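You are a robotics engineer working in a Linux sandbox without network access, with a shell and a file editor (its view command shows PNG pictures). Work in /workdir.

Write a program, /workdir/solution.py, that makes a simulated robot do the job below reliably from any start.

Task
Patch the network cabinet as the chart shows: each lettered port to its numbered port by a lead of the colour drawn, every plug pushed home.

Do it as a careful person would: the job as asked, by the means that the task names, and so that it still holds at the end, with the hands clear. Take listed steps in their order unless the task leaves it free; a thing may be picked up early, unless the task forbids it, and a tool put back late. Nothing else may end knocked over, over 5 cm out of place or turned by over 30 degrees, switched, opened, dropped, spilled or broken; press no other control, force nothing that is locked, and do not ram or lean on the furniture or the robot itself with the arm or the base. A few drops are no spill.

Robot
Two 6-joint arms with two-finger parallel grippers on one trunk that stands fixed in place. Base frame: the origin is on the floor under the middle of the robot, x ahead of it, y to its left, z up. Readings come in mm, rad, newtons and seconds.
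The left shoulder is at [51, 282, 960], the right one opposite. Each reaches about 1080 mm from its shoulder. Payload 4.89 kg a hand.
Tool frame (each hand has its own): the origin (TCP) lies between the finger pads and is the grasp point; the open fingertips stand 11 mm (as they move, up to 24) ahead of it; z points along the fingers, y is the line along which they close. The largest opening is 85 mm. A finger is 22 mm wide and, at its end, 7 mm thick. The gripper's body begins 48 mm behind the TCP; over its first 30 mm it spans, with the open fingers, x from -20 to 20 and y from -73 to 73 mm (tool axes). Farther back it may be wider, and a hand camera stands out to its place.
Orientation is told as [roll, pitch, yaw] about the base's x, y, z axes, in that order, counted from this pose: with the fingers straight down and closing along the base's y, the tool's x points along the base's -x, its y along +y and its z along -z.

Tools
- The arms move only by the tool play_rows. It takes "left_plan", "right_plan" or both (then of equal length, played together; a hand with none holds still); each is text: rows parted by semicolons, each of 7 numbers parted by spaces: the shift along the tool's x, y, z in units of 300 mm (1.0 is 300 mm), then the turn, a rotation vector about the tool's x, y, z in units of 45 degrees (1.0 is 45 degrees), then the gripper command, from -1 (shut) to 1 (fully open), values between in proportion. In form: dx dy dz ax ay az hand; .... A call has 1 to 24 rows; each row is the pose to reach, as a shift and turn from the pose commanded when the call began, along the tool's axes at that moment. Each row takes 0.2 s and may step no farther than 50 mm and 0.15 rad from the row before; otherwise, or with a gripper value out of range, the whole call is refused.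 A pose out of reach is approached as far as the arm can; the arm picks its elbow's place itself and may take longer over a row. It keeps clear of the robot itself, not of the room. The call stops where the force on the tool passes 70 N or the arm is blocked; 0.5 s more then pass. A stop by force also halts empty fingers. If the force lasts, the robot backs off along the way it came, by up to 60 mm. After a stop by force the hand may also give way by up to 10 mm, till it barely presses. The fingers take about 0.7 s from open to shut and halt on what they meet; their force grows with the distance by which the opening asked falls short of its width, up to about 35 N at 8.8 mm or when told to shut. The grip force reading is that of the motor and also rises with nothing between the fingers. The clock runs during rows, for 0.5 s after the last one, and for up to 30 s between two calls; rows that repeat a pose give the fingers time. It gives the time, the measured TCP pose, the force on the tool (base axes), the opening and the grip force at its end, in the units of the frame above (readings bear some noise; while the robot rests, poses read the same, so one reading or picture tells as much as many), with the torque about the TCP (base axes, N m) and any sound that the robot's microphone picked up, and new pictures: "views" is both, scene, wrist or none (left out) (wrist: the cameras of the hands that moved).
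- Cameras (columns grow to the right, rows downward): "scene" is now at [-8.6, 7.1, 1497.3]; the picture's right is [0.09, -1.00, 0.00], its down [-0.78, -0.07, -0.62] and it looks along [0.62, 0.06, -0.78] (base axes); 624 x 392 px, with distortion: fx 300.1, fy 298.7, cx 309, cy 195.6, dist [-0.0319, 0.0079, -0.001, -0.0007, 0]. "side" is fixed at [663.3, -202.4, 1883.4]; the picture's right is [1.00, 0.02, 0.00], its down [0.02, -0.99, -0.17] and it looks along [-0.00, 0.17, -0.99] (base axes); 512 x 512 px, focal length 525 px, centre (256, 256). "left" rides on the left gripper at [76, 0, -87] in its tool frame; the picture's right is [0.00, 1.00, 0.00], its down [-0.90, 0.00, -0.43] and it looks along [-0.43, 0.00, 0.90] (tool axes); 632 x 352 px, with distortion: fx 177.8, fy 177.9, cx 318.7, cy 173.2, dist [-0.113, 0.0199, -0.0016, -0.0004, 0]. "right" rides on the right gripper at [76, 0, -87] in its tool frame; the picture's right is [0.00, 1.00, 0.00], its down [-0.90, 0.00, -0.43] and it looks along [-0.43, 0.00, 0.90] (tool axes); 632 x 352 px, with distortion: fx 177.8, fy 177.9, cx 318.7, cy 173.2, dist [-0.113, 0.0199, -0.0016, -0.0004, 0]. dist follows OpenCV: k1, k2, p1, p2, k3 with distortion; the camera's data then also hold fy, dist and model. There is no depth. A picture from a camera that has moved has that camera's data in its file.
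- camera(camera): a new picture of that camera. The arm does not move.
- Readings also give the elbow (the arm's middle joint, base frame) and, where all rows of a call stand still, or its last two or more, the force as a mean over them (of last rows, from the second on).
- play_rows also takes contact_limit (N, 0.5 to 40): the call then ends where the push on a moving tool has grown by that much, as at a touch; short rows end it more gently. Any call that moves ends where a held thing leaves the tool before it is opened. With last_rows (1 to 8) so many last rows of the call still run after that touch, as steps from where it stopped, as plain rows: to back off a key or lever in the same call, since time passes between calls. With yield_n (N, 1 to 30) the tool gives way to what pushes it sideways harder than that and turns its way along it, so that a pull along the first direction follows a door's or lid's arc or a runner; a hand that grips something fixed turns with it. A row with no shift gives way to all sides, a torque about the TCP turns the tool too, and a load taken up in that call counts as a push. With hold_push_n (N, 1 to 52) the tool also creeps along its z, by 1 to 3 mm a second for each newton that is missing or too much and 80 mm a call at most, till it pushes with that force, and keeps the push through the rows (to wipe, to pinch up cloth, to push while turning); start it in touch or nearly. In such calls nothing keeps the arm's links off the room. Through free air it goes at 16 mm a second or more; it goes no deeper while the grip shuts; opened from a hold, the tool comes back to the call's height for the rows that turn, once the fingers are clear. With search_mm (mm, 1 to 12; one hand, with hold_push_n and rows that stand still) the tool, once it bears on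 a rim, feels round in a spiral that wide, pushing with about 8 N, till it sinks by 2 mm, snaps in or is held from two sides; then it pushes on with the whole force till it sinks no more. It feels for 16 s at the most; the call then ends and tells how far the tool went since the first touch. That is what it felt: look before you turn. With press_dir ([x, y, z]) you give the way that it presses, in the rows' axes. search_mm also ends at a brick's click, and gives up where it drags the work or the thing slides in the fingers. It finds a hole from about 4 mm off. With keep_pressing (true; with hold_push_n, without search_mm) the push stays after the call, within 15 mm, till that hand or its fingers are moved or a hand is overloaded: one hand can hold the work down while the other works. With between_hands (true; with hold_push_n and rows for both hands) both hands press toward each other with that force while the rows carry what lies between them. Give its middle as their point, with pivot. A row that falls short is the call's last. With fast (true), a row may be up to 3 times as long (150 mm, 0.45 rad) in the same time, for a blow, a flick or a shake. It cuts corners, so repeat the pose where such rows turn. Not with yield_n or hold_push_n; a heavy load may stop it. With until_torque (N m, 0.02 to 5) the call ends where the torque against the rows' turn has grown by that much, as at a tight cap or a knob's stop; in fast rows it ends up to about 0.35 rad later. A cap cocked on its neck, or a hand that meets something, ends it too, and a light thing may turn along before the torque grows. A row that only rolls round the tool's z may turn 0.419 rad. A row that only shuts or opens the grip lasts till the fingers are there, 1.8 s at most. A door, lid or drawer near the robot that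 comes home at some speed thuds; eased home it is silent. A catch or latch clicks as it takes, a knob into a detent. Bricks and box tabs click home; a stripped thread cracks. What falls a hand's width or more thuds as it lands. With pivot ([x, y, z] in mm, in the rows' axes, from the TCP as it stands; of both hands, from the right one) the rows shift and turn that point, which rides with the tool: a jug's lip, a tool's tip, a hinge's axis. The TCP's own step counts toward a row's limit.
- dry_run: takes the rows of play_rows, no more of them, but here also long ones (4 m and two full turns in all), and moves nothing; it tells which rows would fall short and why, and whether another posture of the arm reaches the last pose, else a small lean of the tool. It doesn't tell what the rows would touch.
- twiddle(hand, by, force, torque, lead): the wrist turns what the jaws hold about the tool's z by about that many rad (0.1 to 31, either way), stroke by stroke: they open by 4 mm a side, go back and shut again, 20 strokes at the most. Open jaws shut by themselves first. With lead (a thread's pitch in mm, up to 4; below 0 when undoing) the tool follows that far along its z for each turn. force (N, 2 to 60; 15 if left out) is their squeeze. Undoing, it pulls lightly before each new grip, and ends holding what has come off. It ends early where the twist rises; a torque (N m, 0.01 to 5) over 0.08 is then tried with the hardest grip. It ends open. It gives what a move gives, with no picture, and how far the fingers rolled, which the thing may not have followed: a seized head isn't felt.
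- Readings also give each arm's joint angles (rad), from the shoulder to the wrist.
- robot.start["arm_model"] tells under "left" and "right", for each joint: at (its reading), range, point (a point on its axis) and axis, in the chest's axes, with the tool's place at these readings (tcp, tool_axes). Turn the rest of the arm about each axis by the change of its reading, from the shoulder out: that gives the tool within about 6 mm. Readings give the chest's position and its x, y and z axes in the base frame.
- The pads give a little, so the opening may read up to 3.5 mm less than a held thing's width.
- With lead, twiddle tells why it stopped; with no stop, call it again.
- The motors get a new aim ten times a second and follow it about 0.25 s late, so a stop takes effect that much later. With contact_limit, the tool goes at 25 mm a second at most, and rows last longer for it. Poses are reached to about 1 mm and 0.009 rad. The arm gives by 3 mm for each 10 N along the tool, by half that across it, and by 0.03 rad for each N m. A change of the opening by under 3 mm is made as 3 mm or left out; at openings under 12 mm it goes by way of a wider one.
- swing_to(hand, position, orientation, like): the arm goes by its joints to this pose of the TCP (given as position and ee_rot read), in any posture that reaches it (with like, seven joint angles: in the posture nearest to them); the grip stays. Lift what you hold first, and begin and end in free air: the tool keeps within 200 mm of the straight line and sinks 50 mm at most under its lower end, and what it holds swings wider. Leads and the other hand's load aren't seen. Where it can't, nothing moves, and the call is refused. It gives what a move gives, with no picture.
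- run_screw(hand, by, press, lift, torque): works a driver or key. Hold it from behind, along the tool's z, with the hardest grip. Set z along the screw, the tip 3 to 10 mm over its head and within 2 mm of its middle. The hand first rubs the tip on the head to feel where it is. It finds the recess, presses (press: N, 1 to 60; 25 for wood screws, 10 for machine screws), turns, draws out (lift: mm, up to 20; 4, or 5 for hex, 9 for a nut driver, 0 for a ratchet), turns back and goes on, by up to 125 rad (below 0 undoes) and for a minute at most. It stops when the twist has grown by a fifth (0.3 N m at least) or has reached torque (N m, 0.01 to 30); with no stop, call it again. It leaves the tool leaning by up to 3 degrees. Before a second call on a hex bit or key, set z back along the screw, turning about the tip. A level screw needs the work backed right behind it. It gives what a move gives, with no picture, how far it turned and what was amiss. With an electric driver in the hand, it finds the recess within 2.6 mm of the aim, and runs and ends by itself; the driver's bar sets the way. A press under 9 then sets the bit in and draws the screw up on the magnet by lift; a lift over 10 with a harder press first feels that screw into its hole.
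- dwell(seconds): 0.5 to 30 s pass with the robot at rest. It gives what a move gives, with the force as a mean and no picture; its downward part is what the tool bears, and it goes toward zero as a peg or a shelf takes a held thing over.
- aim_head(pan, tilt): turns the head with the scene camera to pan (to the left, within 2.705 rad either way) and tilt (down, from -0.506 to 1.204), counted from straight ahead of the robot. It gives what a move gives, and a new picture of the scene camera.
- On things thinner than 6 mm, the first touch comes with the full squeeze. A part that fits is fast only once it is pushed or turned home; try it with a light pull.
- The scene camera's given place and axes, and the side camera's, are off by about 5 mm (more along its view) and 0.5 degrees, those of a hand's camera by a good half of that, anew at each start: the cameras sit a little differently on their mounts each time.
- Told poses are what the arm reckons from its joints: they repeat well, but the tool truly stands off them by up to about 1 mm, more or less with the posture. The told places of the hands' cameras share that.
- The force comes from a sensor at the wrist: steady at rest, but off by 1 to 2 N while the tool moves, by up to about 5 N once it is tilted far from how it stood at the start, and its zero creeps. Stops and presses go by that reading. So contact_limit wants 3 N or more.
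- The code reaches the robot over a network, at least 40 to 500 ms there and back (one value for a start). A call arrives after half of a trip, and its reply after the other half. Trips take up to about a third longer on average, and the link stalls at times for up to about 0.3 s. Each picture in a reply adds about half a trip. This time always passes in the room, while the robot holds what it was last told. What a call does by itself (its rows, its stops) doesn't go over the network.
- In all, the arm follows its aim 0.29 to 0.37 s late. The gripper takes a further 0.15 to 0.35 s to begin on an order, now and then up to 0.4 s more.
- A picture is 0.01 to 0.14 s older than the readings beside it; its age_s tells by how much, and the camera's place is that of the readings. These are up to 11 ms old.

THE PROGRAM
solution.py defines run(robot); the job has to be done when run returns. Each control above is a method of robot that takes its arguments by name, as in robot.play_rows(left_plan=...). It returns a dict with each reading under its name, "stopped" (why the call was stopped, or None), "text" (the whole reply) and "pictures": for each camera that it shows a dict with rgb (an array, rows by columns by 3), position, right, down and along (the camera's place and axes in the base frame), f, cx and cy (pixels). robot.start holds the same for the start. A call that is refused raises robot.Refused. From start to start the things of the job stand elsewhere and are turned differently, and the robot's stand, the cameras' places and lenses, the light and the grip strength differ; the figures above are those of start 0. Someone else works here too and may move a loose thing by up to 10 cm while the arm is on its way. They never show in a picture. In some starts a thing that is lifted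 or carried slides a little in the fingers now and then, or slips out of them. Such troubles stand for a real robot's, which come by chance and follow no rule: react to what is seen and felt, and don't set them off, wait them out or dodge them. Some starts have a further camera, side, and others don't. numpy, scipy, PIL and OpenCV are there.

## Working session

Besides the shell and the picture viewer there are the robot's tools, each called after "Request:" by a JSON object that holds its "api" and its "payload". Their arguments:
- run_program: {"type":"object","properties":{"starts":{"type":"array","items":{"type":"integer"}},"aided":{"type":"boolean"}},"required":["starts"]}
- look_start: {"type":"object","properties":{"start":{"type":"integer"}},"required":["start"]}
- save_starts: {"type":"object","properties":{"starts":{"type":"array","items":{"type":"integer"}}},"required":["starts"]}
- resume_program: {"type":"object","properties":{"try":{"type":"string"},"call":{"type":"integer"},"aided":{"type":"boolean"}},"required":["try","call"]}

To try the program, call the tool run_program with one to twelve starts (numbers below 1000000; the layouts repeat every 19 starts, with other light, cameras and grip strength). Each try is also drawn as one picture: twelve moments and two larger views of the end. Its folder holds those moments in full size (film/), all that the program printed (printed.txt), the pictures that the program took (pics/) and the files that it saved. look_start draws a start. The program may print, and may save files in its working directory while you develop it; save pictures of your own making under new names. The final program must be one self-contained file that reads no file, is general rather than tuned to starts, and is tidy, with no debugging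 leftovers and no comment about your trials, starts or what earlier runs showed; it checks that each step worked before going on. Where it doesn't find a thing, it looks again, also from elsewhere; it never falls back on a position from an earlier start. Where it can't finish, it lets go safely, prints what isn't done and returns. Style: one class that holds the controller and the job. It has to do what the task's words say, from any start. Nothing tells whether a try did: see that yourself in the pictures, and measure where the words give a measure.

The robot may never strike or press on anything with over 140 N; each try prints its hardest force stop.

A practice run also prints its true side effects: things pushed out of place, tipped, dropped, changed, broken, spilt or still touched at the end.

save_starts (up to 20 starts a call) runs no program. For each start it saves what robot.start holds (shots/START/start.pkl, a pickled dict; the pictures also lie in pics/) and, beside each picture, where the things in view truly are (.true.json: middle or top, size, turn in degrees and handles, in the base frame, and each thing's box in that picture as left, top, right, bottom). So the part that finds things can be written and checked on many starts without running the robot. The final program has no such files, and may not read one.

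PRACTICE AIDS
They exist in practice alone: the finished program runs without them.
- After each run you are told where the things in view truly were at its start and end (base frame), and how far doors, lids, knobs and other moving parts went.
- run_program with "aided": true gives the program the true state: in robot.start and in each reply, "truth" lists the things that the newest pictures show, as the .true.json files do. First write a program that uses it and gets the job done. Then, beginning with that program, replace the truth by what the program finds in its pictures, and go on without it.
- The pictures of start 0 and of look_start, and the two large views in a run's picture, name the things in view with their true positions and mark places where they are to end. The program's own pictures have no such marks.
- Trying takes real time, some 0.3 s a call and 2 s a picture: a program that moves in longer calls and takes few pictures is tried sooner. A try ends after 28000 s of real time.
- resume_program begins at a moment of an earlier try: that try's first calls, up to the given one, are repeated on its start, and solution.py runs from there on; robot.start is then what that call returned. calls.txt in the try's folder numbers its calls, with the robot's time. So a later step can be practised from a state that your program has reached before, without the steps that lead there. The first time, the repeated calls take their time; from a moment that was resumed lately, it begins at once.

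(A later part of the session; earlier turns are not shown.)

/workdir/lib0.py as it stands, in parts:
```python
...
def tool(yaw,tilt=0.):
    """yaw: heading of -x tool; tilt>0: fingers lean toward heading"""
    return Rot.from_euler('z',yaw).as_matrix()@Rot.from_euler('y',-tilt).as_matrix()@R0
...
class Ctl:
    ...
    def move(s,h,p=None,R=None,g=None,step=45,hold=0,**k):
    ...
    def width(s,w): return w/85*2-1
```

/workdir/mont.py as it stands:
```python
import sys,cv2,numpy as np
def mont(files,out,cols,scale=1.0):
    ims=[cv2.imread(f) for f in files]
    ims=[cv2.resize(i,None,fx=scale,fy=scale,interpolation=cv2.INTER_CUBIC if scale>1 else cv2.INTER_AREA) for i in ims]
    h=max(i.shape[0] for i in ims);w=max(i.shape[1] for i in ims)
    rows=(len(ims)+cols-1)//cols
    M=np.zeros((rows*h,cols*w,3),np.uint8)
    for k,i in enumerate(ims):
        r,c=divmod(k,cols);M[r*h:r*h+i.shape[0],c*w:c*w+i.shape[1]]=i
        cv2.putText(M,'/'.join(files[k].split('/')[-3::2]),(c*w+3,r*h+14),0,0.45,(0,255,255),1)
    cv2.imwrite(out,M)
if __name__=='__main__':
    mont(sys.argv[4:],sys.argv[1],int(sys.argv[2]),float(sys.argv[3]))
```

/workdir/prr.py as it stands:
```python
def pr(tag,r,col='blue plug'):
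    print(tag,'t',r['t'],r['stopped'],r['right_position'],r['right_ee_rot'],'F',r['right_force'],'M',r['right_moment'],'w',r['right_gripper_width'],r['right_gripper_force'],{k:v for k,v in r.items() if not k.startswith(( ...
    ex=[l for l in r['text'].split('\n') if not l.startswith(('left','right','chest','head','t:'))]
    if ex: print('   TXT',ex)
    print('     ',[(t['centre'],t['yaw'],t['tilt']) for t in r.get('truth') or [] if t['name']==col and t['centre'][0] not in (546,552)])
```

View /workdir/v/a.png

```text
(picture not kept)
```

View /workdir/runs/004_start0/film.png

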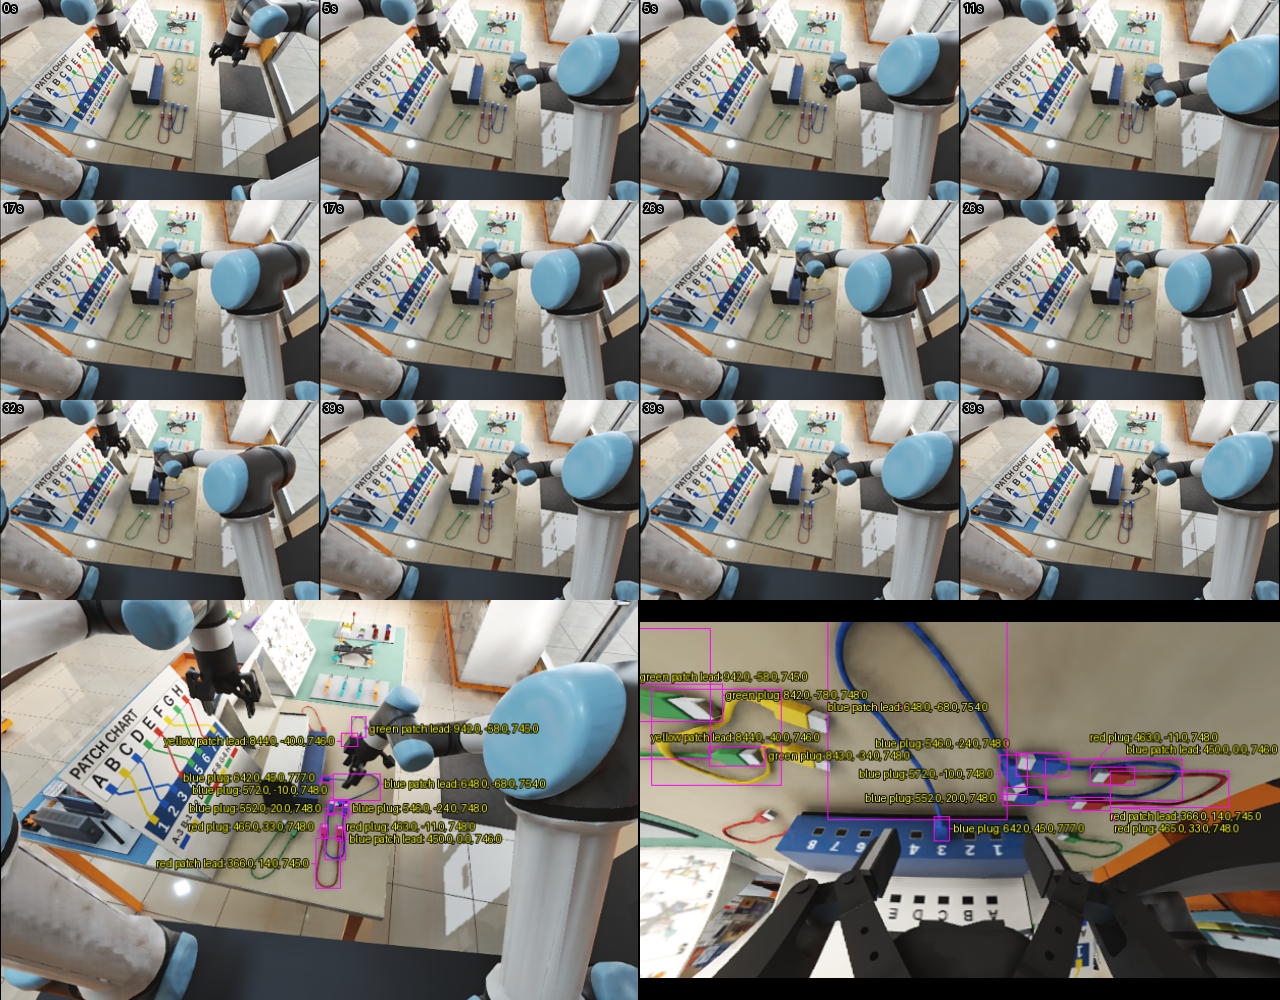

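```bash
cd /workdir
cat > ex.py <<'E'
def run(robot):
    c=Ctl(robot); h='right'
    a=np.radians(-8)
    G=np.array([528-4*np.cos(a),-100-4*np.sin(a),767])
    r=c.move('left',[480,130,1000],tool(-np.pi/2,0.7))
    r=c.move(h,G+[0,0,30],tool(a),g=c.width(26))
    r=c.move(h,G,tool(a))
    r=c.move(h,G,tool(a),g=-1); pr('shut',r)
    for dz in (60,110,160,220):
        r=c.move(h,G+[0,0,dz],tool(a),step=25,views='wrist'); pr('lift',r); robot.camera(camera='left')
    Y=np.pi/2
    r=c.move(h,[650,-80,987],tool(Y),views='wrist'); pr('turn',r); robot.camera(camera='left')
    for z,x in ((930,650),(880,660),(840,670),(800,690)):
        r=c.move(h,[x,-40,z],tool(Y),step=20,views='wrist'); pr('low',r); robot.camera(camera='left')
E
cat lib0.py prr.py ex.py > solution.py
```

```text
(no output)
```

Request:
{"api": "run_program", "payload": {"starts": [0,19,38], "aided": true}}

```text
start 0: the program ran to its end; ended at 25 s after 22 calls; force stops 0; side effects: wnw plug blue2a is still touched; picture: runs/005_start0/film.png
truly, at the start (base frame, mm): blue patch lead middle [450.0, 0.0, 746.0]; blue plug middle [546.0, -24.0, 748.0], turned -97.0 degrees; blue plug middle [552.0, 20.0, 748.0], turned -97.0 degrees; yellow patch lead middle [1001.0, -170.0, 745.0]; yellow plug middle [901.0, -179.0, 748.0], turned 83.0 degrees; yellow plug middle [906.0, -135.0, 748.0], turned 83.0 degrees; blue patch lead middle [433.0, -63.0, 745.0]; blue plug middle [528.0, -100.0, 748.0], turned -98.0 degrees; blue plug middle [534.0, -56.0, 748.0], turned -98.0 degrees; green patch lead middle [942.0, -58.0, 745.0]; green plug middle [842.0, -78.0, 748.0], turned 89.0 degrees; green plug middle [843.0, -34.0, 748.0], turned 89.0 degrees; red patch lead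 middle [366.0, 14.0, 745.0]; red plug middle [463.0, -11.0, 748.0], turned -92.0 degrees; red plug middle [465.0, 33.0, 748.0], turned -92.0 degrees; yellow patch lead middle [844.0, -40.0, 746.0]
truly, at the end (base frame, mm): blue patch lead middle [450.0, 0.0, 746.0]; blue plug middle [546.0, -24.0, 748.0], turned -97.0 degrees; blue plug middle [552.0, 20.0, 748.0], turned -97.0 degrees; yellow patch lead middle [1001.0, -170.0, 745.0]; yellow plug middle [901.0, -179.0, 748.0], turned 83.0 degrees; yellow plug middle [906.0, -135.0, 748.0], turned 83.0 degrees; blue patch lead middle [669.0, -144.0, 753.0]; blue plug middle [690.0, -36.0, 780.0], turned 0.0 degrees; blue plug middle [574.0, -80.0, 748.0], turned 45.0 degrees; green patch lead middle [942.0, -58.0, 745.0]; green plug middle [842.0, -78.0, 748.0], turned 89.0 degrees; green plug middle [843.0, -34.0, 748.0], turned 89.0 degrees; red patch lead middle [366.0, 14.0, 745.0]; red plug middle [463.0, -11.0, 748.0], turned -92.0 degrees; red plug middle [465.0, 33.0, 748.0], turned -92.0 degrees; yellow patch lead middle [844.0, -40.0, 746.0]
shut t 8.2 None [524.3, -99.5, 766.9] [0.002, 0.0, -0.138] F [-0.7, -0.4, 1.1] M [0.05, -0.08, 0.0] w 14.0 34.9 {}
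      [([528.0, -100.0, 748.0], -98.0, 90), ([534.0, -56.0, 748.0], -98.0, 90)]
lift t 9.6 None [523.5, -99.5, 827.0] [-0.003, 0.0, -0.145] F [-1.0, 0.1, 1.0] M [-0.02, -0.13, -0.02] w 14.0 34.6 {}
      [([527.0, -100.0, 808.0], -98.0, 90), ([534.0, -56.0, 749.0], -98.0, 90)]
lift t 11.4 None [524.3, -98.9, 876.8] [-0.002, 0.0, -0.138] F [-1.3, -1.0, 0.7] M [0.15, -0.19, -0.01] w 14.0 34.5 {}
      [([528.0, -99.0, 858.0], -98.0, 90), ([537.0, -53.0, 753.0], -88.0, 80)]
lift t 13.1 None [523.9, -99.2, 927.1] [-0.003, 0.0, -0.136] F [-0.2, 0.5, 0.0] M [-0.07, -0.03, -0.01] w 14.0 34.8 {}
      [([527.0, -100.0, 908.0], -98.0, 90), ([538.0, -52.0, 756.0], -66.0, 73)]
lift t 14.7 None [524.0, -100.0, 986.9] [0.005, 0.002, -0.145] F [0.0, -0.3, 0.1] M [0.04, 0.0, -0.01] w 14.0 34.5 {}
      [([528.0, -100.0, 968.0], -98.0, 90), ([538.0, -50.0, 760.0], -12.0, 56)]
turn t 18.3 None [650.1, -79.8, 987.5] [-0.002, 0.002, 1.573] F [-1.3, 0.7, 0.3] M [-0.1, -0.19, -0.01] w 14.0 34.6 {}
      [([650.0, -76.0, 969.0], 0.0, 90), ([556.0, -79.0, 759.0], 109.0, 58)]
low t 20.1 None [650.1, -40.0, 929.7] [-0.002, 0.002, 1.571] F [-0.3, -0.7, 0.1] M [0.11, -0.05, 0.01] w 14.0 34.9 {}
      [([650.0, -37.0, 911.0], 0.0, 90), ([565.0, -84.0, 756.0], 74.0, 72)]
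low t 21.7 None [659.8, -40.5, 880.2] [-0.002, 0.002, 1.571] F [-0.6, -0.3, 0.2] M [0.06, -0.09, 0.01] w 14.0 35.3 {}
      [([660.0, -37.0, 861.0], 0.0, 90), ([568.0, -85.0, 752.0], 52.0, 85)]
low t 23.3 None [670.4, -39.5, 840.6] [0.0, -0.007, 1.571] F [-1.0, 0.4, 0.5] M [-0.06, -0.15, 0.0] w 14.0 34.6 {}
      [([671.0, -36.0, 822.0], 0.0, 90), ([572.0, -82.0, 750.0], 45.0, 90)]
low t 24.9 None [689.5, -39.6, 799.3] [0.007, 0.002, 1.571] F [-0.4, 0.8, 1.1] M [-0.1, -0.06, 0.02] w 14.0 34.7 {}
      [([690.0, -36.0, 780.0], 0.0, 90), ([574.0, -80.0, 748.0], 45.0, 90)]

start 19: the program ran to its end; ended at 27 s after 22 calls; force stops 0; side effects: wnw plug blue2a is still touched; picture: runs/005_start19/film.png
truly, at the start (base frame, mm): blue patch lead middle [450.0, 0.0, 746.0]; blue plug middle [546.0, -24.0, 748.0], turned -97.0 degrees; blue plug middle [552.0, 20.0, 748.0], turned -97.0 degrees; yellow patch lead middle [1001.0, -170.0, 745.0]; yellow plug middle [901.0, -179.0, 748.0], turned 83.0 degrees; yellow plug middle [906.0, -135.0, 748.0], turned 83.0 degrees; blue patch lead middle [433.0, -63.0, 745.0]; blue plug middle [528.0, -100.0, 748.0], turned -98.0 degrees; blue plug middle [534.0, -56.0, 748.0], turned -98.0 degrees; green patch lead middle [942.0, -58.0, 745.0]; green plug middle [842.0, -78.0, 748.0], turned 89.0 degrees; green plug middle [843.0, -34.0, 748.0], turned 89.0 degrees; red patch lead middle [366.0, 14.0, 745.0]; red plug middle [463.0, -11.0, 748.0], turned -92.0 degrees; red plug middle [465.0, 33.0, 748.0], turned -92.0 degrees; yellow patch lead middle [844.0, -40.0, 746.0]
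truly, at the end (base frame, mm): blue patch lead middle [450.0, 0.0, 746.0]; blue plug middle [546.0, -24.0, 748.0], turned -97.0 degrees; blue plug middle [552.0, 20.0, 748.0], turned -97.0 degrees; yellow patch lead middle [1001.0, -170.0, 745.0]; yellow plug middle [901.0, -179.0, 748.0], turned 83.0 degrees; yellow plug middle [906.0, -135.0, 748.0], turned 83.0 degrees; blue patch lead middle [669.0, -145.0, 753.0]; blue plug middle [690.0, -37.0, 781.0], turned 0.0 degrees; blue plug middle [574.0, -81.0, 748.0], turned 45.0 degrees; green patch lead middle [942.0, -58.0, 745.0]; green plug middle [842.0, -78.0, 748.0], turned 89.0 degrees; green plug middle [843.0, -34.0, 748.0], turned 89.0 degrees; red patch lead middle [366.0, 14.0, 745.0]; red plug middle [463.0, -11.0, 748.0], turned -92.0 degrees; red plug middle [465.0, 33.0, 748.0], turned -92.0 degrees; yellow patch lead middle [844.0, -40.0, 746.0]
shut t 8.6 None [523.9, -99.6, 767.2] [0.002, 0.001, -0.146] F [-0.3, 0.4, 0.2] M [-0.04, -0.03, 0.01] w 14.0 32.4 {}
      [([527.0, -100.0, 748.0], -98.0, 90), ([534.0, -56.0, 748.0], -98.0, 90)]
lift t 10.0 None [523.5, -98.9, 827.1] [-0.005, -0.007, -0.138] F [-0.2, 0.6, -0.6] M [-0.08, -0.02, -0.01] w 14.0 32.7 {}
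      [([527.0, -100.0, 808.0], -98.0, 91), ([534.0, -56.0, 749.0], -98.0, 90)]
lift t 11.5 None [524.3, -99.3, 877.0] [0.002, 0.004, -0.138] F [-0.2, 0.3, -0.4] M [-0.03, -0.03, 0.0] w 14.0 32.6 {}
      [([528.0, -100.0, 858.0], -98.0, 90), ([537.0, -54.0, 753.0], -87.0, 80)]
lift t 13.3 None [524.0, -99.7, 927.1] [0.002, 0.004, -0.138] F [0.2, 0.2, -0.5] M [-0.04, 0.02, 0.0] w 14.0 33.1 {}
      [([527.0, -100.0, 908.0], -98.0, 90), ([538.0, -52.0, 756.0], -66.0, 72)]
lift t 15.2 None [523.9, -99.4, 986.9] [0.002, -0.005, -0.138] F [-0.5, 0.1, -0.7] M [-0.02, -0.07, 0.02] w 14.0 32.8 {}
      [([527.0, -100.0, 968.0], -98.0, 90), ([538.0, -50.0, 760.0], -13.0, 56)]
turn t 18.9 None [649.9, -80.2, 987.3] [0.002, 0.004, 1.569] F [-0.4, 0.2, -0.1] M [-0.01, -0.06, 0.0] w 14.0 32.5 {}
      [([650.0, -77.0, 968.0], -1.0, 90), ([556.0, -79.0, 759.0], 107.0, 59)]
low t 20.9 None [649.9, -40.2, 929.4] [-0.005, -0.002, 1.567] F [0.3, 0.0, 0.0] M [0.01, 0.06, 0.01] w 14.0 32.9 {}
      [([650.0, -37.0, 910.0], -1.0, 90), ([565.0, -85.0, 756.0], 72.0, 72)]
low t 22.7 None [660.2, -39.9, 880.3] [0.005, -0.002, 1.576] F [-0.6, 0.5, 0.2] M [-0.05, -0.09, 0.01] w 14.0 33.4 {}
      [([660.0, -37.0, 861.0], 0.0, 90), ([568.0, -86.0, 752.0], 52.0, 85)]
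low t 24.5 None [670.5, -40.0, 839.9] [-0.005, 0.007, 1.567] F [-0.7, 0.4, -0.5] M [-0.08, -0.08, 0.01] w 14.0 32.7 {}
      [([671.0, -37.0, 821.0], 0.0, 90), ([571.0, -83.0, 750.0], 45.0, 90)]
low t 26.2 None [689.7, -40.2, 800.0] [0.004, -0.004, 1.568] F [-0.5, 0.5, 0.1] M [-0.07, -0.07, 0.01] w 14.0 33.1 {}
      [([690.0, -37.0, 781.0], 0.0, 90), ([574.0, -81.0, 748.0], 45.0, 90)]

start 38: the program ran to its end; ended at 26 s after 22 calls; force stops 0; side effects: wnw plug blue2a is still touched; picture: runs/005_start38/film.png
truly, at the start (base frame, mm): blue patch lead middle [450.0, 0.0, 746.0]; blue plug middle [546.0, -24.0, 748.0], turned -97.0 degrees; blue plug middle [552.0, 20.0, 748.0], turned -97.0 degrees; yellow patch lead middle [1001.0, -170.0, 745.0]; yellow plug middle [901.0, -179.0, 748.0], turned 83.0 degrees; yellow plug middle [906.0, -135.0, 748.0], turned 83.0 degrees; blue patch lead middle [433.0, -63.0, 745.0]; blue plug middle [528.0, -100.0, 748.0], turned -98.0 degrees; blue plug middle [534.0, -56.0, 748.0], turned -98.0 degrees; green patch lead middle [942.0, -58.0, 745.0]; green plug middle [842.0, -78.0, 748.0], turned 89.0 degrees; green plug middle [843.0, -34.0, 748.0], turned 89.0 degrees; red patch lead middle [366.0, 14.0, 745.0]; red plug middle [463.0, -11.0, 748.0], turned -92.0 degrees; red plug middle [465.0, 33.0, 748.0], turned -92.0 degrees; yellow patch lead middle [844.0, -40.0, 746.0]
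truly, at the end (base frame, mm): blue patch lead middle [450.0, 0.0, 746.0]; blue plug middle [546.0, -24.0, 748.0], turned -97.0 degrees; blue plug middle [552.0, 20.0, 748.0], turned -97.0 degrees; yellow patch lead middle [1001.0, -170.0, 745.0]; yellow plug middle [901.0, -179.0, 748.0], turned 83.0 degrees; yellow plug middle [906.0, -135.0, 748.0], turned 83.0 degrees; blue patch lead middle [667.0, -144.0, 753.0]; blue plug middle [689.0, -38.0, 780.0], turned -1.0 degrees; blue plug middle [573.0, -79.0, 748.0], turned 44.0 degrees; green patch lead middle [942.0, -58.0, 745.0]; green plug middle [842.0, -78.0, 748.0], turned 89.0 degrees; green plug middle [843.0, -34.0, 748.0], turned 89.0 degrees; red patch lead middle [366.0, 14.0, 745.0]; red plug middle [463.0, -11.0, 748.0], turned -92.0 degrees; red plug middle [465.0, 33.0, 748.0], turned -92.0 degrees; yellow patch lead middle [844.0, -40.0, 746.0]
shut t 8.3 None [524.5, -99.2, 767.8] [0.004, 0.007, -0.141] F [0.2, -0.3, 0.3] M [0.04, 0.0, -0.02] w 13.9 42.7 {}
      [([528.0, -100.0, 748.0], -98.0, 90), ([534.0, -56.0, 748.0], -98.0, 90)]
lift t 9.9 None [523.5, -99.5, 826.6] [-0.003, -0.004, -0.133] F [0.0, 0.3, -0.1] M [-0.05, 0.0, -0.05] w 13.9 42.8 {}
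      [([527.0, -100.0, 807.0], -98.0, 91), ([534.0, -56.0, 748.0], -97.0, 90)]
lift t 11.6 None [524.1, -99.4, 877.5] [-0.004, 0.004, -0.14] F [-0.1, -0.2, -0.1] M [0.03, -0.03, -0.02] w 13.9 43.0 {}
      [([527.0, -100.0, 858.0], -98.0, 90), ([537.0, -53.0, 753.0], -87.0, 80)]
lift t 13.0 None [523.9, -99.5, 926.7] [0.005, 0.002, -0.14] F [0.1, -0.5, -0.6] M [0.07, 0.01, -0.04] w 13.9 42.8 {}
      [([527.0, -100.0, 907.0], -98.0, 90), ([538.0, -52.0, 756.0], -66.0, 72)]
lift t 14.8 None [523.8, -99.4, 986.8] [-0.002, -0.007, -0.14] F [0.0, -0.4, -0.4] M [0.07, 0.0, -0.05] w 13.9 42.4 {}
      [([527.0, -100.0, 967.0], -98.0, 91), ([538.0, -50.0, 760.0], -14.0, 56)]
turn t 18.5 None [650.2, -79.7, 986.5] [0.004, -0.002, 1.565] F [0.2, -0.1, 0.8] M [0.0, 0.04, -0.01] w 13.9 42.8 {}
      [([650.0, -77.0, 967.0], -1.0, 90), ([556.0, -79.0, 759.0], 106.0, 59)]
low t 20.4 None [649.6, -39.8, 930.4] [-0.005, 0.0, 1.572] F [-0.2, -0.3, 0.4] M [0.04, -0.04, -0.03] w 13.9 42.9 {}
      [([650.0, -37.0, 911.0], 0.0, 90), ([564.0, -83.0, 756.0], 72.0, 72)]
low t 22.1 None [659.9, -40.9, 879.6] [0.004, 0.0, 1.574] F [-0.2, -0.2, 0.3] M [0.03, -0.04, 0.0] w 13.9 42.3 {}
      [([660.0, -38.0, 860.0], 0.0, 90), ([567.0, -84.0, 752.0], 50.0, 86)]
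low t 23.7 None [670.3, -39.5, 840.1] [-0.002, 0.0, 1.574] F [0.2, -0.2, -0.4] M [0.03, -0.01, 0.0] w 13.9 42.3 {}
      [([670.0, -36.0, 820.0], 0.0, 90), ([571.0, -81.0, 750.0], 44.0, 90)]
low t 25.4 None [689.2, -40.6, 799.4] [0.0, 0.002, 1.566] F [-0.1, -0.4, 0.0] M [0.04, -0.02, -0.01] w 13.9 42.7 {}
      [([689.0, -37.0, 780.0], -1.0, 90), ([573.0, -79.0, 748.0], 44.0, 90)]
```

```bash
cd /workdir; ls -lt --time-style=full-iso runs | head
```

```text
total 24
drwxr-xr-x 4 agent agent 4096 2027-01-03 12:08:52.692287418 +0000 005_start19
drwxr-xr-x 4 agent agent 4096 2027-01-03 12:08:50.932287344 +0000 005_start38
drwxr-xr-x 4 agent agent 4096 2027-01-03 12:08:50.476287325 +0000 005_start0
drwxr-xr-x 4 agent agent 4096 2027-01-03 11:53:13.924247823 +0000 004_start0
drwxr-xr-x 4 agent agent 4096 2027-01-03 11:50:45.116241546 +0000 003_start0
drwxr-xr-x 4 agent agent 4096 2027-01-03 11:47:19.596232878 +0000 002_start0
```

```bash
cd /workdir; R=runs/005_start0; python3 mont.py v/a.png 3 0.8 $(ls $R/pics/*left.png | tail -n +2); python3 mont.py v/b.png 3 0.8 $(for s in 0 19 38; do ls runs/005_start$s/pics/*right.png | tail -n 1; done)
```

```text
(no output)
```

View /workdir/v/a.png

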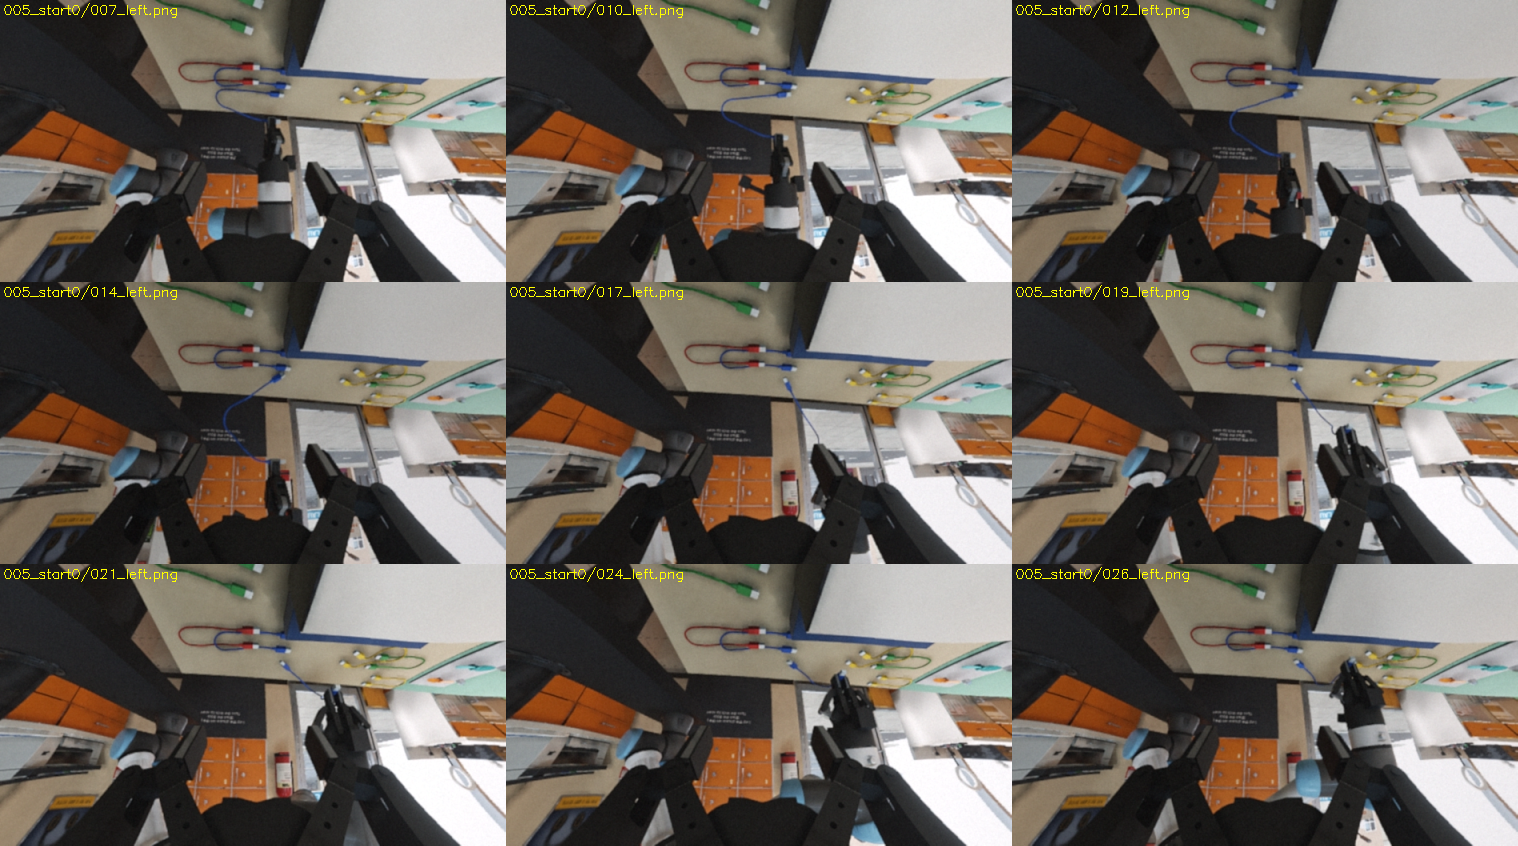

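View /workdir/v/b.png

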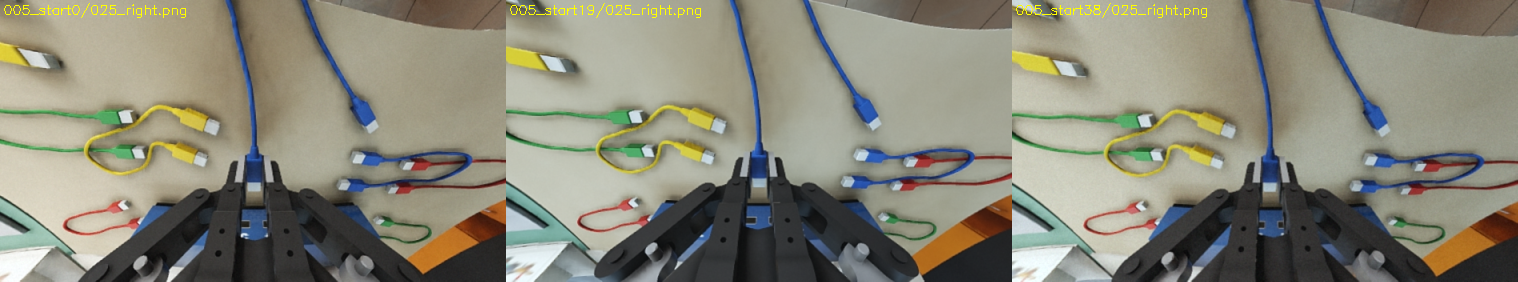

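```bash
cd /workdir; python3 - <<'E'
import cv2,numpy as np
def c(s,x,y): return cv2.resize(cv2.imread(f'shots/{s}/pics/000_scene.png')[y:y+190,x:x+190],None,fx=3,fy=3,interpolation=cv2.INTER_CUBIC)
cv2.imwrite('v/a.png',np.hstack([c(13,90,75),c(15,40,90),c(14,90,50)]))
E
```

```text
(no output)
```

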